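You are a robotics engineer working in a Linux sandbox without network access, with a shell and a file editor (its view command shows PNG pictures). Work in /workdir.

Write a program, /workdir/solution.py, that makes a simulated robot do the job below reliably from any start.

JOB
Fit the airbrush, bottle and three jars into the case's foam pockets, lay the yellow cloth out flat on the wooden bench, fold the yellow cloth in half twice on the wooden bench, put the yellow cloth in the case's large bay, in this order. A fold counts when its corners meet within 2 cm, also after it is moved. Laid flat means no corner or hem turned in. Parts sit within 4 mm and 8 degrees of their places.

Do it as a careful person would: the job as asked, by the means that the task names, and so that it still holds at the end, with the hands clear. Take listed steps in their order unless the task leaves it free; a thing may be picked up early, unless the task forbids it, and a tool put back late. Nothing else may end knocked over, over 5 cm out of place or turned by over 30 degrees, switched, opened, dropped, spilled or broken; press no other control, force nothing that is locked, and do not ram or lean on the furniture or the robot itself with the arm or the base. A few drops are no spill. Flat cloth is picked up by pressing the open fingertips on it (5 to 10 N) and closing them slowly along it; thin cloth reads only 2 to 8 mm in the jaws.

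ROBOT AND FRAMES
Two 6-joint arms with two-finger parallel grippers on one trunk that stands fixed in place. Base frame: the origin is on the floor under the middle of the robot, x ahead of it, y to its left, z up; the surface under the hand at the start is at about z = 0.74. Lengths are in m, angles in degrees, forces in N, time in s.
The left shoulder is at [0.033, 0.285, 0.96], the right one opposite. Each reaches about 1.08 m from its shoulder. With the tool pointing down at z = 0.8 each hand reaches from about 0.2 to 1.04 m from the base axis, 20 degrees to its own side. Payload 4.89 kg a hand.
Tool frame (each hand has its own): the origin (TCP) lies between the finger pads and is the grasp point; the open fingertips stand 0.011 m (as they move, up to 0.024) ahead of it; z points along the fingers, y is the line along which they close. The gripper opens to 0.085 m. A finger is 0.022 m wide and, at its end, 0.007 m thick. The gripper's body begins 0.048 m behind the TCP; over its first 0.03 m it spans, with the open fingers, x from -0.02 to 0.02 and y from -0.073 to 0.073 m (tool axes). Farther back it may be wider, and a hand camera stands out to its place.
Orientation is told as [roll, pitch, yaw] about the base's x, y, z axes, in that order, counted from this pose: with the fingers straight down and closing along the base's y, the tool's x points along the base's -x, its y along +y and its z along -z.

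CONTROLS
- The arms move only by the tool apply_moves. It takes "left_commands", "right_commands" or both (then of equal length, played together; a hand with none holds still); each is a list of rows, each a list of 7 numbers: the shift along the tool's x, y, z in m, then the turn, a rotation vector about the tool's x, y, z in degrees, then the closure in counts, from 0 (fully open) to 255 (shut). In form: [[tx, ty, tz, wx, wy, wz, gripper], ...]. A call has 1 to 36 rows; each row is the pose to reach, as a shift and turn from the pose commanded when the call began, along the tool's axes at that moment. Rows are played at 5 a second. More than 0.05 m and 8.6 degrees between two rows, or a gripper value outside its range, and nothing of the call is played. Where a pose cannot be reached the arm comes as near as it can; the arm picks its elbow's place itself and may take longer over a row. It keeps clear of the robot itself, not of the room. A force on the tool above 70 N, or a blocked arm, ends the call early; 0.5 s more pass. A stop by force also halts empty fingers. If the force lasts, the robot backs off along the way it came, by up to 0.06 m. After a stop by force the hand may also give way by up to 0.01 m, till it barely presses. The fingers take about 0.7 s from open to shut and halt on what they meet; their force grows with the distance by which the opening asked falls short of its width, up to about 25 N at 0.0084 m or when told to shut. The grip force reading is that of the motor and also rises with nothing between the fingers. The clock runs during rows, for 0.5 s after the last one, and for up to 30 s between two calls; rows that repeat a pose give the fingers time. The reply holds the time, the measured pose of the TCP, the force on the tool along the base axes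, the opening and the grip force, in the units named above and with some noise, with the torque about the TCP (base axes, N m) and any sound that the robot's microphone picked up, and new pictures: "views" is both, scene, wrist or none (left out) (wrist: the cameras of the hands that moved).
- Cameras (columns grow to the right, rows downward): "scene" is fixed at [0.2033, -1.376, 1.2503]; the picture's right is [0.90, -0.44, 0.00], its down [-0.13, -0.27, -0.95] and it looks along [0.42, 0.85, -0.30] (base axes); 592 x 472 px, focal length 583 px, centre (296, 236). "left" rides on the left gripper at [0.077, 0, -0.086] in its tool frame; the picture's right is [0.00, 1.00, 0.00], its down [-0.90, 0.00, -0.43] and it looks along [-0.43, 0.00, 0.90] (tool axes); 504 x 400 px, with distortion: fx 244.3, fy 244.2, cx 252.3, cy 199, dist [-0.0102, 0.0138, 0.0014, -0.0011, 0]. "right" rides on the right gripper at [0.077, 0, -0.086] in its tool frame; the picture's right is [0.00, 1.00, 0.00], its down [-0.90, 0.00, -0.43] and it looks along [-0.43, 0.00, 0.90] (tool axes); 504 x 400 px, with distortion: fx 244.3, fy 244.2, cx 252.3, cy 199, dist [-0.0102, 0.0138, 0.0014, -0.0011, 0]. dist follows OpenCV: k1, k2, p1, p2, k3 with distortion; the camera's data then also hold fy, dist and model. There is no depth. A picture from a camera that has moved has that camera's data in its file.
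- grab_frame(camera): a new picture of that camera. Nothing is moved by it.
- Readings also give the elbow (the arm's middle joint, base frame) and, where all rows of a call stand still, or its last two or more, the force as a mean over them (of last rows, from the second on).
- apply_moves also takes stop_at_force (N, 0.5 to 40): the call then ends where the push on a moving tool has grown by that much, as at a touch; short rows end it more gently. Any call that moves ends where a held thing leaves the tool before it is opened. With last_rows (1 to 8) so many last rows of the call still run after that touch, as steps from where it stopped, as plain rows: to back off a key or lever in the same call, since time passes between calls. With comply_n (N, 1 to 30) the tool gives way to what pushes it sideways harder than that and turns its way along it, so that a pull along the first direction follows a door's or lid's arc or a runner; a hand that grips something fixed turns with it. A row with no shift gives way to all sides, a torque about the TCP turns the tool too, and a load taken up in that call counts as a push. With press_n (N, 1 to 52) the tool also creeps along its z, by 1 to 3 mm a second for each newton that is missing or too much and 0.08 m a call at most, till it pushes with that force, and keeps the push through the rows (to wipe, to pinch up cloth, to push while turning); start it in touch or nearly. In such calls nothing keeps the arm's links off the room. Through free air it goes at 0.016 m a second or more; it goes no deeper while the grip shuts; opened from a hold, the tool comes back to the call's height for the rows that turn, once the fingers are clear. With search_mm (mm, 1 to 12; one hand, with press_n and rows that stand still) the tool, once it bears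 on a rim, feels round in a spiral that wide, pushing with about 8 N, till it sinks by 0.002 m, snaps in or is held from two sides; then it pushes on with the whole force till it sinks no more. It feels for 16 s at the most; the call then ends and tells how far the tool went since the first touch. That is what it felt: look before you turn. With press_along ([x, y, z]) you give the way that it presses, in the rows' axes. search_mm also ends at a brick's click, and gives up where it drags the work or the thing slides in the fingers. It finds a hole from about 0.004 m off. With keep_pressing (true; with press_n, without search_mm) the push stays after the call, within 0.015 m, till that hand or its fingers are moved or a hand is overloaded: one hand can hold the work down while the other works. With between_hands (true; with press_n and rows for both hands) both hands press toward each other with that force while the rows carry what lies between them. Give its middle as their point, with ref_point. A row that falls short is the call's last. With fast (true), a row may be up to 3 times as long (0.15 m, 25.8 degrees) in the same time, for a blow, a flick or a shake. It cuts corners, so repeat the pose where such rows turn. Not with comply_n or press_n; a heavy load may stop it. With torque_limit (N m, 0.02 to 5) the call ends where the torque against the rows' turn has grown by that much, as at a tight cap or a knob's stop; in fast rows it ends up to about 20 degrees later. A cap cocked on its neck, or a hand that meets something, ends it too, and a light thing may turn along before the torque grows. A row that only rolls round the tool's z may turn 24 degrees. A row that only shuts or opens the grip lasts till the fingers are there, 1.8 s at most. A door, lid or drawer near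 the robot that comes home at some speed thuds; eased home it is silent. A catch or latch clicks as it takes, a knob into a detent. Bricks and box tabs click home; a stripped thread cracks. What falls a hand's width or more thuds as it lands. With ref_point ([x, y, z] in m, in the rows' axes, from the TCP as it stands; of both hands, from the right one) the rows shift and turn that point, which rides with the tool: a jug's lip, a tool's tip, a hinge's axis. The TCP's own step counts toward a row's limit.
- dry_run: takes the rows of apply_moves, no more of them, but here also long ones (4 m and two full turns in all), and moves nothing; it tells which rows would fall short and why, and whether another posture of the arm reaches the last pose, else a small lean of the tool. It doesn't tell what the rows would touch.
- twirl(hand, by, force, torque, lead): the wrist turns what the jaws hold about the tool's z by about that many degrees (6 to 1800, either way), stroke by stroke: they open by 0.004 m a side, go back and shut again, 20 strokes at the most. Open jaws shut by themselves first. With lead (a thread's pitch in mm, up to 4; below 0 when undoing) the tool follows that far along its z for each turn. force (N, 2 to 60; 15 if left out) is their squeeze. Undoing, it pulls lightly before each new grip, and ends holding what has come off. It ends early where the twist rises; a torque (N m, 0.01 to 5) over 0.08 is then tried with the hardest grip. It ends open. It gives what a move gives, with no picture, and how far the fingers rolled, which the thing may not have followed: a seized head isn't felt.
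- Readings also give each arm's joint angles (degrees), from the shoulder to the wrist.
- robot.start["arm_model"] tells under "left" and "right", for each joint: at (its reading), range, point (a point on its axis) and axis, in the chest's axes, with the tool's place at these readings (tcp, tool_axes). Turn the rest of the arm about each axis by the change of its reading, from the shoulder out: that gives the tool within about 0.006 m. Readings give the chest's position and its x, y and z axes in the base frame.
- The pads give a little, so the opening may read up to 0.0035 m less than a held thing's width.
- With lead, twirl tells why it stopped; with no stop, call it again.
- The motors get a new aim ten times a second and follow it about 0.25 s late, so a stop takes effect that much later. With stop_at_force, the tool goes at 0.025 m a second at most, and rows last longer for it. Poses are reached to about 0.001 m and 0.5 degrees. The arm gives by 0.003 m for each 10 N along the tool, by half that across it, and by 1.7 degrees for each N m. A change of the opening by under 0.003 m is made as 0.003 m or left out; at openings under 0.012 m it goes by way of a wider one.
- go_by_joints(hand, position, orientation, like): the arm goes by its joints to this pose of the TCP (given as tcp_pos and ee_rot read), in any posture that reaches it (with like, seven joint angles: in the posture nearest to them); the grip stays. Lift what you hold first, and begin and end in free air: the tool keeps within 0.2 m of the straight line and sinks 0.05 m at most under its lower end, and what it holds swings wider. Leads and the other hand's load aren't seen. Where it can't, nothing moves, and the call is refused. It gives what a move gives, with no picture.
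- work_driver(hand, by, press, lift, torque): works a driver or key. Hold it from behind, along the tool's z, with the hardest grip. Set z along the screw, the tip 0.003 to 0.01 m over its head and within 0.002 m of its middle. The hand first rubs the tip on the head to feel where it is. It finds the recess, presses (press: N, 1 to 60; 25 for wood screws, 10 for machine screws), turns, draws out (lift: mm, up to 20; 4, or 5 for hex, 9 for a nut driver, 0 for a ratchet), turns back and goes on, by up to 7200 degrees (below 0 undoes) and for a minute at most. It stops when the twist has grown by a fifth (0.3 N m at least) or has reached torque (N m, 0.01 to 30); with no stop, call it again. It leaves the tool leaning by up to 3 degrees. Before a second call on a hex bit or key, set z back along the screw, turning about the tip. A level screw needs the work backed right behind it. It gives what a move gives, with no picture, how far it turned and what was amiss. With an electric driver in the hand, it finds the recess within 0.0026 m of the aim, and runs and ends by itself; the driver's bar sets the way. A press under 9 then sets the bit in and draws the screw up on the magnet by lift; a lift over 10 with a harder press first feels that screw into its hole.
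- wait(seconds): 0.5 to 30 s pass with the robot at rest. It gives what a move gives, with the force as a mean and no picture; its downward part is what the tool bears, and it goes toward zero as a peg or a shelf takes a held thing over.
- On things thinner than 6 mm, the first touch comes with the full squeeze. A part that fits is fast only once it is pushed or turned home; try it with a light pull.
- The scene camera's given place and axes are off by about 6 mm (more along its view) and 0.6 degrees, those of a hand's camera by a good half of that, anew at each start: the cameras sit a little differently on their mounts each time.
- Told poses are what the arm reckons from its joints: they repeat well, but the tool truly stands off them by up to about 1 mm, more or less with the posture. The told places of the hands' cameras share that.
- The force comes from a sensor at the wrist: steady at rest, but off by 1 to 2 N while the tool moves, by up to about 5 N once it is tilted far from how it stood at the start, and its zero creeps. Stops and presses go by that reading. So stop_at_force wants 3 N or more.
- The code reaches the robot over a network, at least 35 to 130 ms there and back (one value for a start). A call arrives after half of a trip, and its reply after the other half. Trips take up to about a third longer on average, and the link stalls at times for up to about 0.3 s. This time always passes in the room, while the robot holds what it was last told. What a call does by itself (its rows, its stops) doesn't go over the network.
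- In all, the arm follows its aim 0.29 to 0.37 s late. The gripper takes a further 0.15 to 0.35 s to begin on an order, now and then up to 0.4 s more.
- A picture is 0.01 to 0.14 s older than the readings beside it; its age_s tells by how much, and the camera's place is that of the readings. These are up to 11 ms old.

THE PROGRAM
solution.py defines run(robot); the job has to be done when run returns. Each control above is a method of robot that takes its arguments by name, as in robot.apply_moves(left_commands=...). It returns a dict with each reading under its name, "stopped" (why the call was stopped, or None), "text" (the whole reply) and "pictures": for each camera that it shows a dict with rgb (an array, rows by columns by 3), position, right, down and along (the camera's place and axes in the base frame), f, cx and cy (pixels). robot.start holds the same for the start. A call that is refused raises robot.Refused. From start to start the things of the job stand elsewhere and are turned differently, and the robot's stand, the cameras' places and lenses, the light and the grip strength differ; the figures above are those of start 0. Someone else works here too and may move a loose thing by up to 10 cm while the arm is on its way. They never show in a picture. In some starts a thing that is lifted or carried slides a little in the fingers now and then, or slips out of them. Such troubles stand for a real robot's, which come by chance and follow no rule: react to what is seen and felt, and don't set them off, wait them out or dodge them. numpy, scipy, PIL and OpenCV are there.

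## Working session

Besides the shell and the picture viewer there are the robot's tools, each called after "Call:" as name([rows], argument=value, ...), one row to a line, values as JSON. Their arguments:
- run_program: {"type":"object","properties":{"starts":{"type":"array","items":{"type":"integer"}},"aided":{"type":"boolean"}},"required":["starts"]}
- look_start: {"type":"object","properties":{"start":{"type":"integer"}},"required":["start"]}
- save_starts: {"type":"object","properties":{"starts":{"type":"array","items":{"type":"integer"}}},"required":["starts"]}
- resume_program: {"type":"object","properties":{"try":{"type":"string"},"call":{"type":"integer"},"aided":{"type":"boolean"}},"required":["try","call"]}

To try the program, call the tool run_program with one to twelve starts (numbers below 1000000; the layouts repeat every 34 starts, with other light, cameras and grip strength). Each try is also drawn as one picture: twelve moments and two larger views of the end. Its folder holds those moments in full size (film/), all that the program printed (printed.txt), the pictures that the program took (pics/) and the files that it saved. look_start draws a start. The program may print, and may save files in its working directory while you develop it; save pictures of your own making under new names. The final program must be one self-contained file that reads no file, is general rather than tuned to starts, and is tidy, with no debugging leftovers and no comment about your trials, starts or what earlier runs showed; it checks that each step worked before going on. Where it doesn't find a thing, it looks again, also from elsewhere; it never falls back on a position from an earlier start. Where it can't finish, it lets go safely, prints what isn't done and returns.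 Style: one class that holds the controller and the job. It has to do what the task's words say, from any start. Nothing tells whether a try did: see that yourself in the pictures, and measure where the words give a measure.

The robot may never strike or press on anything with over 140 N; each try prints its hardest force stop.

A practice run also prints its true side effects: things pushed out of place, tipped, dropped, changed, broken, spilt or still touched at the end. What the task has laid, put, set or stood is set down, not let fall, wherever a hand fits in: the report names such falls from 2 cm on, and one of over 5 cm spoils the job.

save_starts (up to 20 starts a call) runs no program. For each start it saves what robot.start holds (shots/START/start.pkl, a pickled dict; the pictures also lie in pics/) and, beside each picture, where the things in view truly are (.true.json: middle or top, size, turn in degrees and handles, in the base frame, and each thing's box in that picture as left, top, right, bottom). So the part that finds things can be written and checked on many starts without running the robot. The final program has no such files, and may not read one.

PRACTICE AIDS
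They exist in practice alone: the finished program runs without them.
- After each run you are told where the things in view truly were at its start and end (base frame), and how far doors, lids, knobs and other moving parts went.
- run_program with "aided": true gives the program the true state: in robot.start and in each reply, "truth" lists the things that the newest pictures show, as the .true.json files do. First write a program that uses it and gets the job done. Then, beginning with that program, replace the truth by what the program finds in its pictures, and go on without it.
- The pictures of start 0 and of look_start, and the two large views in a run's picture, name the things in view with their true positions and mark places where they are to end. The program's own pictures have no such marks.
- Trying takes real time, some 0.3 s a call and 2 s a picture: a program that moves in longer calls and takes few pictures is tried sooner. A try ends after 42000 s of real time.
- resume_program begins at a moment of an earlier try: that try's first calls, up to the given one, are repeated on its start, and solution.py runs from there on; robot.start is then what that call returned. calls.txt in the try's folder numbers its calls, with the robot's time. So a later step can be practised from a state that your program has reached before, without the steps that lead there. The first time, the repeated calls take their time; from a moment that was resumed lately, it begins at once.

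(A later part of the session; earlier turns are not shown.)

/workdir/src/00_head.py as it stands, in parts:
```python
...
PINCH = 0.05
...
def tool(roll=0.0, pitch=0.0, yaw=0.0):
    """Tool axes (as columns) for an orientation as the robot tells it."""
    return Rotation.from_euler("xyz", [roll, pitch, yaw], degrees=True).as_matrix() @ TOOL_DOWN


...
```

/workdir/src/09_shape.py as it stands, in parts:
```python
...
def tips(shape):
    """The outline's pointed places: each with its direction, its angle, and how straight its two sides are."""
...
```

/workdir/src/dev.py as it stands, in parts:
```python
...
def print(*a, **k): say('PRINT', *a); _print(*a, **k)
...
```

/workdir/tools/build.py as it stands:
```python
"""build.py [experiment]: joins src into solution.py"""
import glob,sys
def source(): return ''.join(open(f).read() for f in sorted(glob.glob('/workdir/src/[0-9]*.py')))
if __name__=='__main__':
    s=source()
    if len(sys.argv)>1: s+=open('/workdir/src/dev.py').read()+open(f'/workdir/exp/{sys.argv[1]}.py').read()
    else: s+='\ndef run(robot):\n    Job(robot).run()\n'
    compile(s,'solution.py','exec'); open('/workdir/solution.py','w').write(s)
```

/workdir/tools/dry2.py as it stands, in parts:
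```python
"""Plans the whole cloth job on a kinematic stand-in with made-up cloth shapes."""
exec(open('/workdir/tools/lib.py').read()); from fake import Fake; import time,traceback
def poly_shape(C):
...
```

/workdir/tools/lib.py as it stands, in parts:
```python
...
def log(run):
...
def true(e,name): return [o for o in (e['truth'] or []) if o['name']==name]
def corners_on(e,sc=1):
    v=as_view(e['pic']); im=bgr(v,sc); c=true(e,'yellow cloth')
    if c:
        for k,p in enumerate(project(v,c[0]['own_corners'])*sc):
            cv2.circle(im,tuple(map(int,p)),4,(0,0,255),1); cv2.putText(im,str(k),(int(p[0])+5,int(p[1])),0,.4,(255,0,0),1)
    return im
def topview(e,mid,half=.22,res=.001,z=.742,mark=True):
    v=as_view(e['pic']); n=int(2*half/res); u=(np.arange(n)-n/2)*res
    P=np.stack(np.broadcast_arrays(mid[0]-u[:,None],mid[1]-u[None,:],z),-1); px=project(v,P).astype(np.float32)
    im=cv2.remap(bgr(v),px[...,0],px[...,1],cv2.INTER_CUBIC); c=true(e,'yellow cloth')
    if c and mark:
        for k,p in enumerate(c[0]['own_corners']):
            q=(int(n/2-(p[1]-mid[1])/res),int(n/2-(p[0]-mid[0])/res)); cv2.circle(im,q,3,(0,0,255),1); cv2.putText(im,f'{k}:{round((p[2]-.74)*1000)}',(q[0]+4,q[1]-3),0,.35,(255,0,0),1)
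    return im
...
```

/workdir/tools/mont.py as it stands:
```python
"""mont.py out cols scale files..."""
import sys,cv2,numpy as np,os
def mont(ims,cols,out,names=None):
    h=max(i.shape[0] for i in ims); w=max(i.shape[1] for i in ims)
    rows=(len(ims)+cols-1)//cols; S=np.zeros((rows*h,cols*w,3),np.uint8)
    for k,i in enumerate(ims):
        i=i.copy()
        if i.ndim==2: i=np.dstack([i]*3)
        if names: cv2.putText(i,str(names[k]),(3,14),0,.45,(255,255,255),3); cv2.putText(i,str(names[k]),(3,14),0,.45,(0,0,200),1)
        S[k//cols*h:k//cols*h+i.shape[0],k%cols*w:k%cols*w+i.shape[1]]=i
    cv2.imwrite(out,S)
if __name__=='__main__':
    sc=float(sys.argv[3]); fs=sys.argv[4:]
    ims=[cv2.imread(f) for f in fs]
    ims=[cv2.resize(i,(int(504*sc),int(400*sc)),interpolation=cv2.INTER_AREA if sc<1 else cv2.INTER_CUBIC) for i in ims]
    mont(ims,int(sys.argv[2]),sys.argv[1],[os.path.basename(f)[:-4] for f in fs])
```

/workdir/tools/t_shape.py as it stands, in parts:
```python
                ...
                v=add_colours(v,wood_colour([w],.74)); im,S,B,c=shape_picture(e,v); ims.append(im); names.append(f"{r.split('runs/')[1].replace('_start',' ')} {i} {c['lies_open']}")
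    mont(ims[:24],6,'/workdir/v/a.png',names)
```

```bash
cd /workdir; cat > tools/story.sh <<'EOF'
#!/bin/bash
# story.sh run start... : compact cloth story
r=$1; shift
for s in "$@"; do echo "=== $s"; sed -n '/PRINT packed/,$p' runs/${r}_start$s/dev.txt | grep -E "^(${P:-SHAPE|TRUE seen|NEAT|PINCH|TIP|TOOKTIP|STRETCH|DRAG|PRINT})" | sed -E 's/array//g; s/np.float64//g; s/ +/ /g; s/\[ /[/g; s/([^0-9])0\./\1./g; s/\. / /g; s/\.\]/]/g; s/\.0,/,/g; s/\.0\]/]/g; s/ tips.*//; s/ grip.*true/ true/; s/ blunt.*//; s/TRUE seen //; s/\[.left., .right.\]/LR/; s/end \[[^]]*\] //; s/ sure 1.00//; s/\[\(.*\)\] //' | tr '\n' '~' | sed -E 's/~open/ open/g; s/~NEAT/ NEAT/g; s/ (l|r) c[0-9] \[[^]]*\] w=[0-9.]*~TOOKTIP/ TOOK/g' | tr '~' '\n' | cut -c1-${W:-175}; done
EOF
chmod +x tools/story.sh; tools/story.sh 013 5 6 7 9
```

```text
=== 5
PRINT packed 336 1079
SHAPE 55 area .20 size [204 117.6] ex 16.1 lack 27.1 open .2 sides [122 183 54 146] diag [106 232] z [4 1 21 1] NEAT 0 0 seen False true False
PINCH bite True l c2 [-12 4 17] w=2.6
TIP left len .363 miss .017 true [-67 21 383] TOOK True l c3 [37 -1 67] w=2.6 | r c1 [34 1 28] w=1.9
TIP right len .381 miss .011 true [-64 -36 391] TOOK True l c3 [24 -6 25] w=1.9 | r c1 [30 10 23] w=1.9
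STRETCH .350 l c3 [24 -5 24] w=1.9 | r c1 [32 4 23] w=1.9
DRAG open_out LR out -180 swing 0 lean 22 gap .042
SHAPE 70 area .54 sure .95 size [227.4 286.5] ex 58.1 lack 70.1 open .53 sides [241 315 334 260] diag [109 414] z [1 14 1 1]
PINCH spread True l c2 [-17 -28 46] w=2.6
STRETCH .280 l c2 [-17 -4 60] w=2.6 | r c1 [32 5 21] w=1.9
DRAG spread LR out -10 swing 44 lean 0 gap .016
SHAPE 76 area .78 size [317.1 276.4] ex 20.3 lack 39.8 open .75 sides [199 327 270 267] diag [310 426] z [1 2 1 1] NEAT 0 1 seen False true False
PINCH spread True l c2 [-32 14 32] w=2.9 | r c3 [20 4 41] w=2.9
STRETCH .260 l c2 [-37 12 30] w=2.6 | r c3 [19 2 42] w=2.9
DRAG spread LR out 160 swing 72 lean 22 gap .009
SHAPE 81 area .84 size [300.7 307.4] ex 13.8 lack 9.6 open .83 sides [265 292 296 318] diag [430 398] z [1 8 2 1] NEAT 0 2 seen False true False
PINCH spread True l c1 [10 -12 38] w=3.5 | r c0 [16 -7 35] w=2.9
STRETCH .269 l c1 [10 -11 38] w=3.5 | r c0 [15 -11 33] w=2.6
DRAG spread LR out -10 swing 13 lean 0 gap .017
SHAPE 86 area .92 size [299 333] ex 6.8 lack 3.9 open .9 sides [270 330 265 331] diag [425 426] z [1 3 8 3] NEAT 0 3 seen False true False
PINCH spread True l c1 [17 -10 37] w=4.5 | r c0 [17 -8 37] w=2.6
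STRETCH .275 l c1 [17 -9 38] w=4.5 | r c0 [16 -9 35] w=2.6
DRAG spread LR out -10 swing 2 lean 0 gap .017
SHAPE 91 area .92 size [300.8 334.2] ex 4.5 lack 3.7 open .91 sides [271 332 267 336] diag [430 427] z [1 3 6 1] NEAT 0 4 seen False true False
PINCH spread True l c2 [10 16 39] w=3.8 | r c3 [17 5 42] w=2.6
STRETCH .271 l c2 [12 16 40] w=3.8 | r c3 [16 5 42] w=2.6
DRAG spread LR out 160 swing -9 lean 22 gap .009
SHAPE 96 area .98 size [324.7 332.4] ex 10.6 lack 22.1 open .96 sides [333 320 270 335] diag [420 466] z [1 1 1 1] NEAT 0 5 seen False true False
PINCH spread True l c2 [9 6 45] w=10.9 | r c3 [16 5 42] w=2.6
STRETCH .273 l c2 [14 14 38] w=11.2 | r c3 [16 6 42] w=2.6
DRAG spread LR out 160 swing -3 lean 22 gap .005
SHAPE 101 area .94 size [325.9 322.6] ex 12.5 lack 26.5 open .93 sides [332 295 268 336] diag [397 466] z [1 1 1 1] NEAT 0 6 seen False true False
PINCH spread True l c1 [-25 2 41] w=2.6 | r c0 [15 -8 38] w=2.6
STRETCH .301 l c1 [-24 - 41] w=2.6 | r c0 [15 -8 39] w=2.6
DRAG spread LR out -10 swing 7 lean 0 gap .017
SHAPE 106 area 1.02 size [335.6 331.8] ex 3.6 lack 3.7 open 1.0 sides [334 332 335 336] diag [472 474] z [1 1 1 1] NEAT 0 7 seen True true True
PINCH fold True l c0 [-24 -146 44] w=2.6 | r c3 [24 -147 45] w=2.6
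DRAG fold LR out -90 swing 10 lean 0 gap .078
SHAPE 110 area .52 size [336 168.7] ex 1.5 lack 3.3 open .53 sides [4 333 5 338] diag [335 336] z [1 1 1 1] NEAT 1 7 seen True true True
PRINT ERR SystemError('real time is up')
=== 6
PRINT packed 444 1334
SHAPE 55 area .22 size [220.2 113.2] ex 16.7 lack 28.7 open .22 sides [118 207 62 148] diag [109 252] z [5 6 41 1] NEAT 0 0 seen False true False
PINCH bite True l c3 [15  21] w=2.4
TIP left len .396 miss .009 true [-69 -14 402] TOOK True l c3 [21  22] w=2.4 | r c1 [18  36] w=1.9
TIP right len .405 miss .004 true [-74 -15 413] TOOK True l c3 [27 -4 26] w=1.9 | r c1 [18  35] w=1.9
STRETCH .372 l c3 [27 -5 26] w=1.9 | r c1 [18  35] w=1.9
DRAG open_out LR out 0 swing 0 lean 0 gap .041
SHAPE 70 area .57 sure .94 size [284.8 245.3] ex 66.0 lack 77.8 open .56 sides [275 328 328 262] diag [87 428] z [8 3 1 16]
PINCH spread True l c2 [16 -1 40] w=2.9
STRETCH .312 l c2 [14 -3 41] w=2.9 | r c1 [15 1 38] w=1.9
DRAG spread LR out -180 swing -51 lean 22 gap .044
SHAPE 75 area .75 size [286.8 285.7] ex 34.5 lack 21.3 open .72 sides [250 310 273 193] diag [305 400] z [10 1 1 10] NEAT 0 1 seen False true False
PINCH spread True l c3 [17 30 39] w=2.9 | r c0 [-4 -18 9] w=2.9
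STRETCH .238 l c3 [13 21 54] w=2.4 | r c0 [-3 -19 9] w=2.9
DRAG spread LR out 0 swing 8 lean 0 gap .045
SHAPE 80 area .82 size [326.3 277.2] ex 16.3 lack 13.8 open .8 sides [332 267 314 189] diag [370 415] z [13 6 1 5] NEAT 0 2 seen False true False
PINCH spread True l c2 [16 -11 41] w=12.5 | r c1 [-18 12 39] w=4.8
STRETCH .277 l c2 [12 -14 44] w=12.5 | r c1 [-17 12 40] w=4.3
DRAG spread LR out -180 swing 4 lean 22 gap .036
SHAPE 85 area .86 size [329.3 286.1] ex 12.5 lack 17.2 open .84 sides [328 269 322 197] diag [368 427] z [11 4 2 8] NEAT 0 3 seen False true False
PINCH spread True l c3 [13 32 36] w=2.4 | r c0 [-45 -28 24] w=2.9
STRETCH .243 l c3 [7 31 40] w=2.4 | r c0 [-42 -31 23] w=2.9
DRAG spread LR out 0 swing -1 lean 0 gap .045
SHAPE 90 area .83 size [279.4 320.6] ex 20.6 lack 18.8 open .8 sides [328 272 322 190] diag [376 416] z [5 3 2 6] NEAT 0 4 seen False true False
PINCH spread True l c3 [18 11 39] w=2.9 | r c0 [-44 -32 24] w=4.1
STRETCH .243 l c3 [13 14 37] w=2.9 | r c0 [-42 -34 22] w=4.1
DRAG spread LR out 0 swing 2 lean 0 gap .045
SHAPE 95 area .82 size [281 320.2] ex 20.3 lack 17.2 open .8 sides [327 272 318 192] diag [374 415] z [4 3 3 8] NEAT 0 5 seen False true False
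PINCH spread True l c2 [18 -12 40] w=2.9 | r c1 [-14 9 41] w=7.9
STRETCH .277 l c2 [17 -10 41] w=2.9 | r c1 [-20 12 35] w=8.4
DRAG spread LR out -180 swing 4 lean 22 gap .036
SHAPE 100 area .85 size [326.7 284.1] ex 14.7 lack 16.4 open .83 sides [319 269 324 189] diag [368 415] z [11 3 1 8] NEAT 0 6 seen False true False
PINCH spread True l c2 [16 -11 40] w=12.5 | r c1 [-14 10 39] w=4.1
STRETCH .276 l c2 [9 -18 38] w=12.5 | r c1 [-14 13 38] w=4.1
DRAG spread LR out 170 swing -15 lean 22 gap .033
SHAPE 105 area .85 size [282.9 330 ] ex 16.5 lack 23.9 open .83 sides [320 272 329 181] diag [358 425] z [12 3 1 9] NEAT 0 7 seen False true False
PINCH spread True l c2 [15 -13 42] w=12.5 | r c1 [-9 4 40] w=4.3
STRETCH .277 l c2 [10 -18 40] w=12.5 | r c1 [-12 4 41] w=4.3
DRAG spread LR out -180 swing 9 lean 22 gap .036
SHAPE 110 area .84 size [326.5 283.4] ex 15.8 lack 22.2 open .83 sides [325 270 320 185] diag [355 426] z [12 3 1 9] NEAT 0 8 seen False true False
PRINT ERR SystemError('real time is up')
=== 7
PRINT packed 515 1501
SHAPE 65 area .18 size [95 218.8] ex 19.6 lack 31.9 open .19 sides [117 185 76 144] diag [73 249] z [1 6 16 1] NEAT 0 0 seen False true False
PINCH bite True l c2 [-6  6] w=3.0
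TIP left len .389 miss .014 true [36 -8 398] TOOK True l c3 [25  30] w=2.2 | r c1 [27 - 17] w=1.5
TIP right len .396 miss .008 true [-68 33 405] TOOK True l c3 [24 7 24] w=1.9 | r c1 [27  13] w=1.5
STRETCH .362 l c3 [24 8 24] w=1.9 | r c1 [27 - 12] w=1.5
DRAG open_out LR out -180 swing 0 lean 22 gap .041
SHAPE 80 area .51 sure .94 size [222.9 287.7] ex 79.8 lack 81.8 open .5 sides [266 312 334 274] diag [78 430] z [2 21 1 7]
PINCH spread True l c2 [-16 -14 36] w=2.2
STRETCH .282 l c2 [-16 -12 36] w=2.2 | r c1 [26  12] w=1.5
DRAG spread LR out 0 swing 52 lean 0 gap .023
SHAPE 85 area .72 size [306.6 267.3] ex 39.8 lack 47.3 open .7 sides [292 304 335 145] diag [272 434] z [2 12 1 8] NEAT 0 1 seen False true False
PINCH spread True l c2 [-15 16 27] w=3.0 | r c3 [14 12 38] w=2.2
STRETCH .303 l c2 [-14 15 22] w=3.0 | r c3 [14 13 37] w=2.2
DRAG spread LR out -180 swing 85 lean 22 gap .014
SHAPE 90 area .99 size [327.6 333.4] ex 8.2 lack 18.6 open .97 sides [335 300 335 334] diag [454 468] z [3 1 1 8] NEAT 0 2 seen False true False
PINCH spread True l c1 [-19 -2 40] w=2.2 | r c0 [18 -8 39] w=2.2
STRETCH .304 l c1 [-19 -2 40] w=2.2 | r c0 [17 -7 40] w=2.2
DRAG spread LR out 0 swing -4 lean 0 gap .025
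SHAPE 95 area 1.01 size [335 328.5] ex 5.9 lack 10.1 open .99 sides [334 314 331 336] diag [468 462] z [3 1 1 8] NEAT 0 3 seen False true False
PINCH spread True l c2 [-20 24 41] w=2.2 | r c3 [13 10 38] w=2.2
STRETCH .302 l c2 [-18 25 41] w=2.2 | r c3 [14 12 38] w=2.2
DRAG spread LR out -180 swing 7 lean 22 gap .014
SHAPE 100 area .98 size [321.4 334.7] ex 15.0 lack 24.8 open .97 sides [336 332 314 334] diag [462 469] z [3 1 1 8] NEAT 0 4 seen False true False
PINCH spread True l c1 [-16 -1 42] w=3.0 | r c0 [16 -8 39] w=2.2
STRETCH .306 l c1 [-17 -2 42] w=3.0 | r c0 [15 -7 40] w=2.2
DRAG spread LR out 0 swing -2 lean 0 gap .025
SHAPE 105 area 1.01 size [336.1 327.2] ex 4.2 lack 4.8 open .98 sides [334 319 334 331] diag [467 465] z [1 1 1 8] NEAT 0 5 seen True true False
PINCH fold True l c1 [-25 146 44] w=2.2 | r c3 [24 -147 37] w=2.2
DRAG fold LR out -90 swing 1 lean 0 gap .078
SHAPE 109 area .52 size [335.7 169.3] ex 4.2 lack 5.7 open .51 sides [5 331 5 338] diag [335 334] z [1 1 4 1] NEAT 1 5 seen True true True
PINCH fold True l c2 [77 -145 42] w=2.2
DRAG fold ['left'] out 0 swing -0 lean 0 gap .083
SHAPE 113 area .27 size [171.2 171.6] ex 5.0 lack 4.0 open .27 sides [36 33 16 4] diag [13 40] z [2 10 10 2] NEAT 2 5 seen True true False
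PINCH stow True r c1 [-79 102 43] w=3.0
DRAG stow ['right'] out 355 swing -5 lean 0 gap .000
PRINT ERR SystemError('real time is up')
=== 9
PRINT packed 447 1336
SHAPE 67 area .19 size [112 200.7] ex 28.6 lack 31.0 open .2 sides [105 112 146 118] diag [124 204] z [1 4 1 1] NEAT 0 0 seen False true False
PINCH bite True l c3 [22 3 29] w=9.2
TIP left len .405 miss .006 true [-32 40 408] TOOK True l c3 [33 7 11] w=3.6 | r c1 [16  28] w=1.9
TIP right len .419 miss .002 true [-66 43 416] TOOK True l c3 [9 - 22] w=1.9 | r c1 [15 1 28] w=1.9
STRETCH .385 l c3 [8 -1 22] w=1.9 | r c1 [15 - 28] w=1.9
DRAG open_out LR out 150 swing -30 lean 0 gap .043
SHAPE 82 area .52 sure .98 size [339.1 180.9] ex 30.4 lack 55.3 open .51 sides [276 267 261 282] diag [26 425] z [4 6 1 8]
PRINT trying again: no free corner of the cloth was to be had
SHAPE 83 area .53 size [357.9 177.3] ex 38.1 lack 53.9 open .54 sides [286 277 262 281] diag [24 434] z [4 1 1 8] NEAT 0 1 seen False true False
PINCH bite True l c1 [46 -12 26] w=3.2
TIP left len .371 miss .014 true [-40 60 379] TOOK True l c1 [43 19 31] w=2.9 | r c3 [16 1 35] w=1.9
TIP right len .419 miss .018 true [-67 -7 423] TOOK True l c1 [12 -1 27] w=1.9 | r c3 [15  36] w=1.9
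STRETCH .387 l c1 [12 - 28] w=1.9 | r c3 [15  36] w=1.9
DRAG open_out LR out 150 swing -30 lean 0 gap .043
SHAPE 98 area .57 sure .97 size [241.8 296.3] ex 62.9 lack 83.8 open .56 sides [332 274 283 327] diag [74 434] z [4 1 1 3]
PINCH spread True l c0 [-16 -28 43] w=2.4
STRETCH .304 l c0 [-16 -8 59] w=2.4 | r c3 [16  33] w=1.9
DRAG spread LR out -20 swing 61 lean 0 gap .015
SHAPE 103 area .85 size [331.4 283.4] ex 6.6 lack 21.5 open .83 sides [240 329 202 330] diag [373 418] z [1 1 1 1] NEAT 0 2 seen False true False
PINCH spread True l c0 [-8 1 28] w=7.2 | r c3 [10 30 45] w=2.4
STRETCH .306 l c0 [-10 1 28] w=7.2 | r c3 [5 -5 89] w=2.4
DRAG spread LR out 0 swing 13 lean 0 gap .014
SHAPE 108 area .81 size [265 334.1] ex 16.2 lack 15.9 open .79 sides [236 336 201 330] diag [410 386] z [1 1 1 1] NEAT 0 3 seen False true False
PINCH spread True l c1 [20 -8 38] w=3.2 | r c2 [14 4 41] w=3.2
STRETCH .306 l c1 [19 -8 39] w=3.2 | r c2 [13 6 40] w=3.2
DRAG spread LR out -180 swing 0 lean 0 gap .014
SHAPE 113 area 1.01 size [329.9 334.8] ex 6.3 lack 7.3 open .98 sides [324 334 329 330] diag [468 463] z [9 3 1 10] NEAT 0 4 seen True true True
PINCH fold True l c0 [-23 144 38] w=2.4 | r c1 [19 148 42] w=2.4
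DRAG fold LR out -90 swing -0 lean 0 gap .062
PRINT ERR SystemError('real time is up')
```

```bash
cd /workdir; tools/story.sh 013 10 11 12 14 15
```

```text
=== 10
PRINT packed 774 2120
SHAPE 95 area .17 size [191.5 96.5] ex 21.4 lack 13.3 open .17 sides [122 187 53 107] diag [94 219] z [1 5 30 1] NEAT 0 0 seen False true False
PINCH bite True l c1 [-23 12 15] w=4.3
TIP left len .145 miss .007 true [-1 -54 153] TOOK True l c2 [62 70 64] w=4.0 | r c0 [10  42] w=3.3
TIP right len .430 miss .013 true [-87 28 428] TOOK True l c2 [16 - 21] w=1.7 | r c0 [14 - 34] w=2.0
STRETCH .393 l c2 [16  20] w=1.7 | r c0 [14 -1 35] w=2.0
DRAG open_out LR out 0 swing 0 lean 0 gap .041
SHAPE 110 area .52 sure .97 size [333.7 190.4] ex 53.2 lack 59.2 open .52 sides [254 249 330 318] diag [424 110] z [1 1 1 1]
PINCH spread True l c3 [15 -8 40] w=2.3
STRETCH .305 l c3 [16 -9 40] w=2.3 | r c0 [16 - 34] w=2.0
DRAG spread LR out -180 swing -51 lean 22 gap .026
SHAPE 115 area .87 size [320.2 306.3] ex 22.3 lack 36.4 open .84 sides [266 313 336 304] diag [449 410] z [7 19 1 1] NEAT 0 1 seen False true False
PINCH spread True l c2 [-16 -13 37] w=2.3 | r c1 [15 -18 29] w=2.3
STRETCH .285 l c2 [-16 -12 37] w=2.3 | r c1 [8 -18 29] w=2.3
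DRAG spread LR out 0 swing 16 lean 0 gap .026
SHAPE 120 area .96 size [314.5 332.5] ex 18.7 lack 9.4 open .94 sides [319 302 334 336] diag [466 446] z [1 13 1 2] NEAT 0 2 seen False true False
PINCH spread True l c2 [-19 2 40] w=3.3 | r c3 [21 10 38] w=2.3
STRETCH .286 l c2 [-18 7 39] w=2.6 | r c3 [22 7 40] w=2.3
DRAG spread LR out 170 swing 77 lean 22 gap .017
SHAPE 125 area .95 size [324.2 320.7] ex 12.4 lack 17.3 open .92 sides [318 304 320 335] diag [462 440] z [1 14 1 1] NEAT 0 3 seen False true False
PINCH spread True l c2 [21 -4 40] w=4.0 | r c3 [15 2 44] w=2.6
STRETCH .293 l c2 [20 -15 34] w=4.0 | r c3 [15 5 44] w=2.6
DRAG spread LR out -180 swing 5 lean 22 gap .023
SHAPE 130 area .94 size [326.5 316.6] ex 10.2 lack 15.9 open .92 sides [313 296 324 330] diag [460 432] z [1 21 1 1] NEAT 0 4 seen False true False
PINCH spread True l c2 [-16 -2 40] w=4.3 | r c3 [16 7 45] w=2.3
STRETCH .300 l c2 [-16 11 38] w=4.3 | r c3 [17 7 44] w=2.3
DRAG spread LR out -180 swing 3 lean 22 gap .023
SHAPE 135 area .98 size [330.5 324.5] ex 8.8 lack 14.4 open .97 sides [315 301 334 333] diag [466 439] z [1 20 1 1] NEAT 0 5 seen False true False
PRINT ERR SystemError('real time is up')
=== 11
PRINT packed 380 1139
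SHAPE 53 area .20 size [181.5 129.6] ex 14.8 lack 32.0 open .2 sides [106 181 63 136] diag [101 228] z [1 3 37 1] NEAT 0 0 seen False true False
PINCH bite True l c2 [-13 22 22] w=3.6
TIP left len .386 miss .013 true [-74 9 387] TOOK True l c3 [27 16 25] w=3.6 | r c1 [18 -1 16] w=2.1
TIP right len .405 miss .020 true [-89 -18 405] TOOK True l c2 [-12 -58 -1] w=1.7 | r c1 [17 - 16] w=2.1
STRETCH .306 l c3 [74 8 53] w=1.7 | r c1 [17 - 17] w=2.1
DRAG open_out LR out 20 swing 20 lean 0 gap .044
SHAPE 68 area .52 sure .88 size [215.8 288.9] ex 62.9 lack 73.1 open .52 sides [304 337 290 177] diag [123 414] z [7 6 1 1]
PINCH spread True r c2 [19 6 39] w=2.3
STRETCH .260 l c3 [46 -54 46] w=1.7 | r c2 [20 6 39] w=2.3
DRAG spread LR out 170 swing 33 lean 22 gap .010
SHAPE 74 area .58 size [288.8 263.5] ex 47.8 lack 82.0 open .58 sides [273 335 317 224] diag [114 408] z [4 4 1 1] NEAT 0 1 seen False true False
PINCH bite True l c3 [27 -19 8] w=3.2
TIP left len .329 miss .001 true [-14 64 334] TOOK True l c3 [30 -17 7] w=3.2 | r c1 [27 3 2] w=2.1
TIP right len .409 miss .035 true [-66 9 416] TOOK False l c2 [-88 10 108] w=85.3 | r c1 [22 - -3] w=2.1
TIP right len .414 miss .005 true [-64 -6 421] TOOK True l c3 [43 -8 56] w=2.1 | r c1 [19 - -6] w=2.1
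STRETCH .346 l c3 [41 -14 54] w=2.1 | r c1 [20 - -5] w=2.1
DRAG open_out LR out 20 swing 20 lean 0 gap .044
SHAPE 94 area .49 sure .89 size [233.2 261.6] ex 54.2 lack 75.4 open .5 sides [296 318 295 187] diag [116 406] z [18 21 1 1]
PINCH spread True r c2 [19 7 41] w=3.2
STRETCH .280 l c3 [28 -34 38] w=2.1 | r c2 [20 7 41] w=3.2
DRAG spread LR out 170 swing 24 lean 22 gap .010
SHAPE 99 area .73 size [277.4 301.9] ex 33.1 lack 52.0 open .71 sides [164 329 306 263] diag [257 425] z [5 3 1 1] NEAT 0 2 seen False true False
PINCH bite True r c1 [-23 -4 1] w=2.7
TIP right len .405 miss .001 true [83 6 410] TOOK False l c2 [-103 20 112] w=85.3 | r c1 [-20 -2 -] w=2.7
PRINT ERR SystemError('real time is up')
=== 12
PRINT packed 627 1730
SHAPE 73 area .20 size [105.7 219.3] ex 20.1 lack 22.9 open .21 sides [122 214 57 136] diag [126 242] z [4 1 35 1] NEAT 0 0 seen False true False
PINCH bite True r c1 [-22 7 -] w=4.0
TIP right len .396 miss .011 true [62 38 403] TOOK True l c3 [22  25] w=1.9 | r c1 [-21 8 1] w=3.6
TIP left len .416 miss .002 true [-65 33 415] TOOK True l c3 [19 -1 25] w=1.9 | r c1 [17  34] w=1.9
STRETCH .382 l c3 [19 -1 25] w=1.9 | r c1 [17 1 33] w=1.9
DRAG open_out LR out 0 swing 0 lean 0 gap .041
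SHAPE 88 area .49 sure .93 size [325 189.7] ex 35.9 lack 66.8 open .48 sides [250 327 269 334] diag [98 428] z [2 3 1 1]
PINCH spread True l c0 [17 -16 46] w=2.4
STRETCH .283 l c0 [2 -24 48] w=2.4 | r c1 [19  29] w=1.9
DRAG spread LR out -180 swing -53 lean 22 gap .047
SHAPE 93 area .93 size [309.1 328.6] ex 14.0 lack 11.5 open .91 sides [314 311 326 332] diag [447 460] z [2 1 1 1] NEAT 0 1 seen False true False
PINCH spread True l c0 [22 -24 46] w=2.4 | r c1 [-1 -22 47] w=2.4
STRETCH .292 l c0 [16 -24 46] w=2.4 | r c1 [-1 -20 48] w=2.4
DRAG spread LR out -180 swing 3 lean 22 gap .050
SHAPE 98 area .98 size [330.8 322.1] ex 9.9 lack 13.1 open .98 sides [304 332 337 334] diag [468 456] z [2 1 1 1] NEAT 0 2 seen False true False
PINCH spread True l c0 [12 -24 46] w=2.4 | r c1 [24 6 46] w=2.4
STRETCH .297 l c0 [8 -23 44] w=2.4 | r c1 [25 10 44] w=2.4
DRAG spread LR out -180 swing -0 lean 22 gap .050
SHAPE 103 area .87 size [284.5 331.3] ex 40.6 lack 18.5 open .87 sides [304 295 337 331] diag [452 443] z [2 1 1 1] NEAT 0 3 seen False true False
PINCH spread True l c3 [24 3 40] w=2.4 | r c2 [14 -27 44] w=2.4
STRETCH .304 l c3 [24 2 41] w=2.4 | r c2 [11 -12 53] w=2.4
DRAG spread LR out 0 swing 0 lean 0 gap .049
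SHAPE 108 area .96 size [312.2 333.2] ex 21.1 lack 13.0 open .94 sides [333 276 333 334] diag [430 470] z [5 8 1 1] NEAT 0 4 seen False true False
PINCH spread True l c3 [22 24 45] w=2.4 | r c2 [-1 17 46] w=2.4
STRETCH .305 l c3 [21 12 57] w=2.4 | r c2 [7 6 73] w=2.4
DRAG spread LR out 0 swing 3 lean 0 gap .049
SHAPE 113 area .88 size [288.8 333.8] ex 20.3 lack 26.4 open .87 sides [334 231 332 296] diag [400 446] z [5 9 1 1] NEAT 0 5 seen False true False
PINCH spread True l c0 [23 -7 30] w=2.9 | r c1 [-13 -11 37] w=2.4
STRETCH .308 l c0 [20 -11 27] w=2.9 | r c1 [-10 -11 39] w=2.4
DRAG spread LR out -180 swing -3 lean 22 gap .050
SHAPE 118 area .93 size [302.9 333 ] ex 10.2 lack 10.6 open .92 sides [325 299 334 289] diag [436 447] z [1 4 1 1] NEAT 0 6 seen False true False
PINCH spread True l c0 [12 -22 43] w=2.4 | r c1 [21 14 38] w=2.9
PRINT ERR SystemError('real time is up')
=== 14
PRINT packed 610 1811
SHAPE 78 area .17 size [103.3 183.6] ex 17.8 lack 16.9 open .19 sides [90 148 54 107] diag [83 186] z [3 11 35 1] NEAT 0 0 seen False true False
PINCH bite True l c2 [-1  9] w=3.6
TIP left len .285 miss .005 true [-69 32 289] TOOK True l c2 [- 1 9] w=3.2 | r c1 [12 -2 43] w=2.4
TIP right len .341 miss .013 true [-32 53 349] TOOK True l c3 [13 4 48] w=2.0 | r c1 [11 1 44] w=2.0
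TIP left len .399 miss .003 true [-70 14 408] TOOK True l c3 [16 3 46] w=2.0 | r c1 [22 4 46] w=2.0
STRETCH .368 l c3 [16 3 46] w=2.0 | r c1 [22 6 46] w=2.0
DRAG open_out LR out -180 swing 0 lean 0 gap .040
SHAPE 98 area .47 sure .88 size [174.2 303.9] ex 52.1 lack 50.4 open .46 sides [129 301 259 325] diag [173 402] z [1 1 1 7]
PINCH spread True l c2 [-22 -7 37] w=2.7
STRETCH .283 l c2 [-22 -6 37] w=2.7 | r c1 [20 5 46] w=2.0
DRAG spread LR out 0 swing 44 lean 0 gap .017
SHAPE 103 area .77 size [289.5 297.1] ex 23.2 lack 27.5 open .76 sides [160 321 335 238] diag [332 376] z [1 4 1 1] NEAT 0 1 seen False true False
PINCH spread True l c2 [-15 -12 34] w=2.4 | r c1 [10 9 39] w=6.5
STRETCH .300 l c2 [-16 -12 35] w=2.4 | r c1 [9 3 42] w=6.5
DRAG spread LR out 0 swing -2 lean 0 gap .017
SHAPE 108 area .80 size [275.6 320.7] ex 21.1 lack 21.5 open .78 sides [158 321 309 324] diag [402 378] z [16 1 1 1] NEAT 0 2 seen False true False
PINCH spread True l c2 [4 -1 22] w=4.4 | r c1 [10  22] w=4.4
STRETCH .309 l c2 [4 - 22] w=4.4 | r c1 [10 1 22] w=4.4
DRAG spread LR out 0 swing -4 lean 0 gap .017
SHAPE 113 area .77 size [264.4 322 ] ex 17.9 lack 19.3 open .75 sides [168 318 254 324] diag [382 382] z [17 15 1 1] NEAT 0 3 seen False true False
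PINCH spread True l c2 [13 1 16] w=3.6 | r c1 [- - 14] w=3.2
STRETCH .306 l c2 [12  16] w=3.6 | r c1 [- - 14] w=3.2
DRAG spread LR out 0 swing -2 lean 0 gap .017
SHAPE 118 area .79 size [270.1 326.8] ex 15.3 lack 21.0 open .77 sides [182 324 251 329] diag [398 382] z [16 6 10 1] NEAT 0 4 seen False true False
PINCH spread True l c2 [-23  29] w=3.6 | r c1 [-6 - 15] w=2.7
STRETCH .311 l c2 [-23 1 28] w=3.6 | r c1 [-5 - 14] w=2.7
DRAG spread LR out 0 swing 2 lean 0 gap .017
PRINT ERR SystemError('real time is up')
=== 15
PRINT packed 820 2290
SHAPE 97 area .18 size [113 198.7] ex 18.9 lack 42.6 open .19 sides [117 163 86 127] diag [96 225] z [1 10 51 1] NEAT 0 0 seen False true False
PINCH bite True l c1 [-12 13 37] w=4.8
TIP left len .255 miss .001 true [71 -11 265] TOOK True l c1 [-13 13 35] w=4.4 | r c3 [19 - 32] w=2.0
TIP right len .400 miss .011 true [38 -13 418] TOOK False l c2 [-90 80 35] w=84.8 | r c3 [16  32] w=2.0
TIP right len .418 miss .009 true [34 -37 425] TOOK True l c1 [19 1 39] w=2.0 | r c3 [18 1 31] w=2.0
STRETCH .376 l c1 [19 4 38] w=2.0 | r c3 [18  31] w=2.0
DRAG open_out LR out 0 swing 0 lean 0 gap .044
SHAPE 117 area .49 sure .95 size [303.6 199.4] ex 67.8 lack 75.4 open .49 sides [331 152 330 287] diag [179 416] z [1 1 4 3]
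PINCH spread True l c0 [18 -6 41] w=2.4
STRETCH .265 l c0 [19 -9 40] w=2.4 | r c3 [17  31] w=2.0
DRAG spread LR out -180 swing -55 lean 0 gap .044
SHAPE 122 area .83 size [274.3 330.9] ex 12.5 lack 19.1 open .81 sides [334 234 322 280] diag [390 441] z [1 1 1 1] NEAT 0 1 seen False true False
PINCH spread False l c1 [4 53 49] w=.0 | r c2 [-10 -7 48] w=4.4
SHAPE 124 area .85 size [294.6 317.5] ex 25.3 lack 25.9 open .82 sides [336 224 290 325] diag [377 444] z [1 1 1 1] NEAT 0 2 seen False true False
PINCH spread True l c1 [16 27 45] w=2.4 | r c2 [-13 -10 39] w=3.6
STRETCH .235 l c1 [14 9 58] w=2.4 | r c2 [-35  48] w=3.6
DRAG spread LR out 0 swing 4 lean 0 gap .048
SHAPE 129 area .84 size [292.5 314.6] ex 31.1 lack 21.8 open .83 sides [298 195 307 333] diag [360 428] z [1 1 2 1] NEAT 0 3 seen False true False
PINCH spread True l c0 [21 -7 41] w=2.4 | r c3 [-12 -9 40] w=3.2
STRETCH .286 l c0 [20 -7 41] w=2.4 | r c3 [-12 -11 38] w=3.2
DRAG spread LR out -180 swing -1 lean 0 gap .045
SHAPE 134 area .92 size [305.9 330.9] ex 14.9 lack 20.7 open .89 sides [332 263 315 323] diag [418 451] z [1 1 1 2] NEAT 0 4 seen False true False
PINCH spread True l c0 [21 -5 40] w=2.4 | r c3 [14 11 38] w=3.2
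STRETCH .288 l c0 [20 -6 40] w=2.4 | r c3 [14 10 38] w=3.2
DRAG spread LR out -180 swing -0 lean 0 gap .045
SHAPE 139 area .93 size [307.9 330.1] ex 18.5 lack 17.0 open .91 sides [329 281 314 327] diag [431 452] z [1 1 1 5] NEAT 0 5 seen False true False
PINCH spread True l c1 [17 26 45] w=2.4 | r c2 [21  43] w=5.6
PRINT ERR SystemError('real time is up')
```

```bash
cd /workdir; cat > tools/t_seq.py <<'EOF'
"""t_seq.py run start... : top views of all see_cloth looks"""
exec(open('/workdir/tools/lib.py').read())
import re
run=sys.argv[1]; ims=[]; N=int(os.environ.get('N',8)); F=int(os.environ.get('F',1)); res=float(os.environ.get('RES',.002))
for s in sys.argv[2:]:
    L=log(f'{run}_start{s}'); idx=[int(m) for m in re.findall(r'^SHAPE (\d+)',open(f'/workdir/runs/{run}_start{s}/dev.txt').read(),re.M)][F:F+N]
    row=[]
    for i in idx:
        e=L[i]; c=true(e,'yellow cloth')[0]; C=np.array(c['own_corners']); mid=(C.mean(0)+c['centre'])/2
        im=topview(e,mid,.225,res); cv2.putText(im,f'{s}:{i}',(2,12),0,.4,(0,0,0),1); row.append(im)
    row+=[np.zeros_like(row[0])]*(N-len(row)); ims.append(np.hstack(row))
cv2.imwrite('/workdir/v/a.png',np.vstack(ims))
EOF
rm -f v/a.png; N=8 RES=.0019 python3 tools/t_seq.py 013 5 6 7 12 14
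```

```text
(no output)
```

View /workdir/v/a.png

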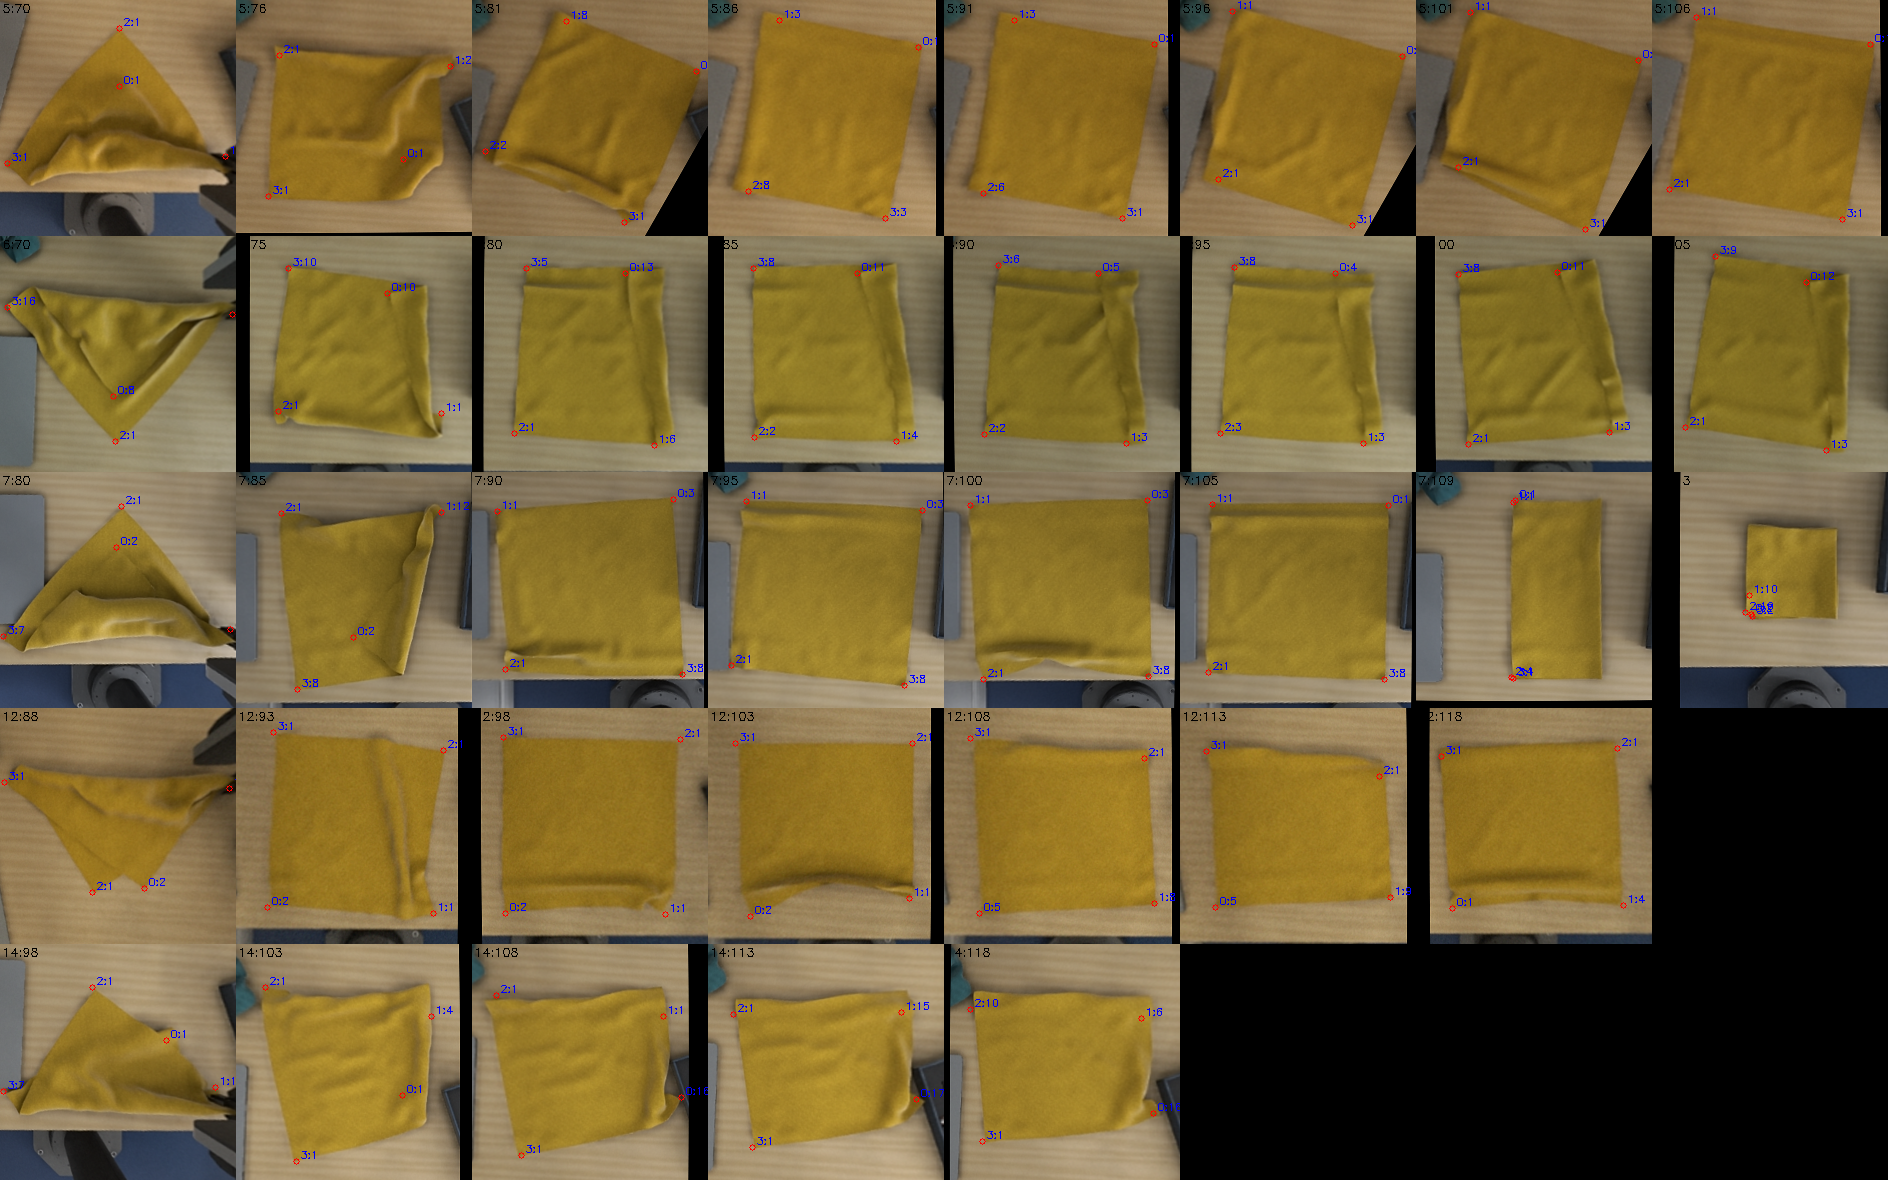

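```bash
cd /workdir; cat > tools/t_pinch.py <<'EOF'
exec(open('/workdir/tools/lib.py').read())
import re
pat=re.compile(r'([lr]) (\[[^]]*\]) (\[[^]]*\]) w=([-\d.e]+) F=(\[[^]]*\])(?: T=(\[[^]]*\]))?')
def parse(l): return {h:Record(p=np.array(eval(p)),rpy=eval(r),R=tool(*eval(r)),w=float(w),F=np.array(eval(F)),T=np.array(eval(T)) if T else None) for h,p,r,w,F,T in pat.findall(l)}
if __name__=='__main__':
  for s in sys.argv[2:]:
    L=open(f'/workdir/runs/{sys.argv[1]}_start{s}/dev.txt').read().split('\n')
    for i,l in enumerate(L):
        if l.startswith('PINCH spread') or l.startswith('PINCH fold'):
            k=max(n for n in range(i) if 'press pinch' in L[n]); a,b=parse(L[k]),parse(L[k+1]); out=[]
            near={h:np.array([float(x) for x in v.split()]) for h,v in re.findall(r'([lr]) c\d \[([^]]*)\]',l)}
            for h in a:
                t=a[h].T@a[h].R; f=a[h].F@a[h].R; c=near[h]
                out.append(f"{h} z={1000*(a[h].p[2]-.74):.1f}>{1000*(b[h].p[2]-.74):.1f} tilt={np.degrees(a[h].R[2,1]):.1f} Fz={-f[2]:.1f} y={1000*t[0]/f[2]:.0f} x={-1000*t[1]/f[2]:.0f} flap={np.hypot(c[1],c[2]-24):.0f} w={1000*b[h].w:.1f}")
            print(s,l[6:10],' | '.join(out))
EOF
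python3 tools/t_pinch.py 013 12 7 1 10 5 | cut -c1-170
```

```text
12 spre l z=22.3>25.7 tilt=0.0 Fz=7.3 y=30 x=-6 flap=27 w=4.3
12 spre l z=21.9>25.2 tilt=0.0 Fz=7.1 y=10 x=3 flap=33 w=2.4 | r z=22.4>26.0 tilt=0.1 Fz=7.5 y=-14 x=1 flap=32 w=4.8
12 spre l z=21.9>24.8 tilt=0.1 Fz=7.9 y=-3 x=-14 flap=33 w=2.4 | r z=22.7>25.8 tilt=-0.1 Fz=8.4 y=14 x=7 flap=23 w=6.0
12 spre l z=21.5>24.8 tilt=0.1 Fz=8.1 y=-2 x=-2 flap=16 w=4.3 | r z=22.4>25.7 tilt=0.0 Fz=8.3 y=16 x=0 flap=34 w=5.3
12 spre l z=21.5>24.8 tilt=0.0 Fz=8.8 y=-8 x=-4 flap=32 w=6.0 | r z=22.9>26.7 tilt=-0.6 Fz=7.5 y=-8 x=-5 flap=28 w=4.8
12 spre l z=21.9>25.6 tilt=0.1 Fz=8.2 y=5 x=-1 flap=9 w=2.9 | r z=22.3>25.8 tilt=0.0 Fz=7.1 y=-13 x=-2 flap=17 w=6.0
12 spre l z=21.6>24.9 tilt=0.0 Fz=8.1 y=2 x=-10 flap=29 w=2.4 | r z=22.5>26.0 tilt=-0.1 Fz=8.0 y=25 x=2 flap=20 w=2.9
7 spre l z=22.0>25.5 tilt=0.1 Fz=7.1 y=21 x=7 flap=18 w=6.7
7 spre l z=22.2>25.3 tilt=-0.1 Fz=8.3 y=11 x=12 flap=16 w=3.0 | r z=22.2>25.3 tilt=-0.1 Fz=7.8 y=-4 x=-1 flap=18 w=6.3
7 spre l z=22.2>25.4 tilt=0.1 Fz=8.5 y=14 x=-1 flap=16 w=2.2 | r z=22.1>25.5 tilt=0.0 Fz=7.7 y=-1 x=0 flap=17 w=2.2
7 spre l z=22.2>25.3 tilt=-0.0 Fz=6.3 y=37 x=-2 flap=29 w=2.2 | r z=22.1>25.2 tilt=0.0 Fz=7.6 y=0 x=-3 flap=17 w=2.2
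7 spre l z=22.0>25.4 tilt=0.2 Fz=7.4 y=14 x=-5 flap=18 w=3.0 | r z=22.1>25.2 tilt=-0.1 Fz=7.7 y=1 x=-7 flap=17 w=2.2
7 fold l z=22.2>25.3 tilt=0.1 Fz=7.5 y=21 x=3 flap=147 w=2.2 | r z=22.2>25.4 tilt=-0.0 Fz=6.9 y=-10 x=-9 flap=148 w=2.2
7 fold l z=22.5>26.0 tilt=0.0 Fz=10.2 y=-10 x=11 flap=146 w=3.0
1 spre l z=22.4>25.9 tilt=0.0 Fz=7.2 y=-0 x=4 flap=14 w=8.1
1 spre l z=22.3>26.0 tilt=-0.1 Fz=6.7 y=-8 x=6 flap=35 w=2.3 | r z=22.1>26.1 tilt=-0.1 Fz=7.0 y=11 x=1 flap=20 w=7.3
1 spre l z=22.9>27.0 tilt=-0.3 Fz=10.0 y=-25 x=-1 flap=25 w=2.3 | r z=22.2>25.2 tilt=0.0 Fz=8.0 y=-1 x=-9 flap=15 w=2.9
10 spre l z=22.6>25.5 tilt=-0.1 Fz=8.3 y=-2 x=14 flap=18 w=5.0
10 spre l z=22.3>25.5 tilt=0.0 Fz=8.2 y=6 x=10 flap=18 w=5.9 | r z=22.9>26.2 tilt=-0.2 Fz=8.7 y=-17 x=26 flap=19 w=2.3
10 spre l z=22.6>25.7 tilt=-0.1 Fz=8.2 y=-9 x=-1 flap=16 w=3.3 | r z=22.6>26.1 tilt=0.0 Fz=7.5 y=-10 x=11 flap=17 w=5.9
10 spre l z=22.7>26.1 tilt=0.2 Fz=7.1 y=23 x=1 flap=16 w=4.0 | r z=22.4>25.8 tilt=0.1 Fz=7.2 y=-1 x=11 flap=20 w=4.3
10 spre l z=22.6>26.2 tilt=-0.3 Fz=7.5 y=-15 x=5 flap=16 w=5.3 | r z=22.4>27.8 tilt=0.0 Fz=7.7 y=12 x=9 flap=22 w=7.9
5 spre l z=22.4>25.9 tilt=-0.1 Fz=7.4 y=7 x=17 flap=36 w=5.8
5 spre l z=22.9>26.5 tilt=-0.2 Fz=8.1 y=-32 x=4 flap=16 w=2.9 | r z=22.6>25.9 tilt=0.1 Fz=8.0 y=-8 x=17 flap=17 w=2.9
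5 spre l z=23.0>26.8 tilt=0.0 Fz=8.0 y=4 x=14 flap=18 w=6.1 | r z=22.7>26.0 tilt=-0.2 Fz=7.8 y=19 x=13 flap=13 w=6.1
5 spre l z=23.3>26.5 tilt=0.1 Fz=7.8 y=3 x=11 flap=16 w=4.5 | r z=22.6>26.1 tilt=0.0 Fz=8.8 y=16 x=11 flap=15 w=4.8
5 spre l z=23.2>26.9 tilt=0.0 Fz=7.9 y=16 x=10 flap=22 w=11.5 | r z=22.4>25.9 tilt=0.1 Fz=8.7 y=6 x=10 flap=19 w=2.6
5 spre l z=23.4>26.6 tilt=0.1 Fz=7.8 y=10 x=16 flap=22 w=11.2 | r z=22.5>26.0 tilt=-0.1 Fz=8.8 y=25 x=13 flap=19 w=2.6
5 spre l z=22.4>25.8 tilt=-0.2 Fz=7.9 y=1 x=18 flap=17 w=5.1 | r z=22.7>26.0 tilt=-0.1 Fz=7.4 y=32 x=7 flap=16 w=6.4
5 fold l z=22.4>25.6 tilt=0.1 Fz=8.1 y=-11 x=1 flap=147 w=4.8 | r z=22.5>25.6 tilt=0.2 Fz=7.9 y=-10 x=15 flap=148 w=4.8
```

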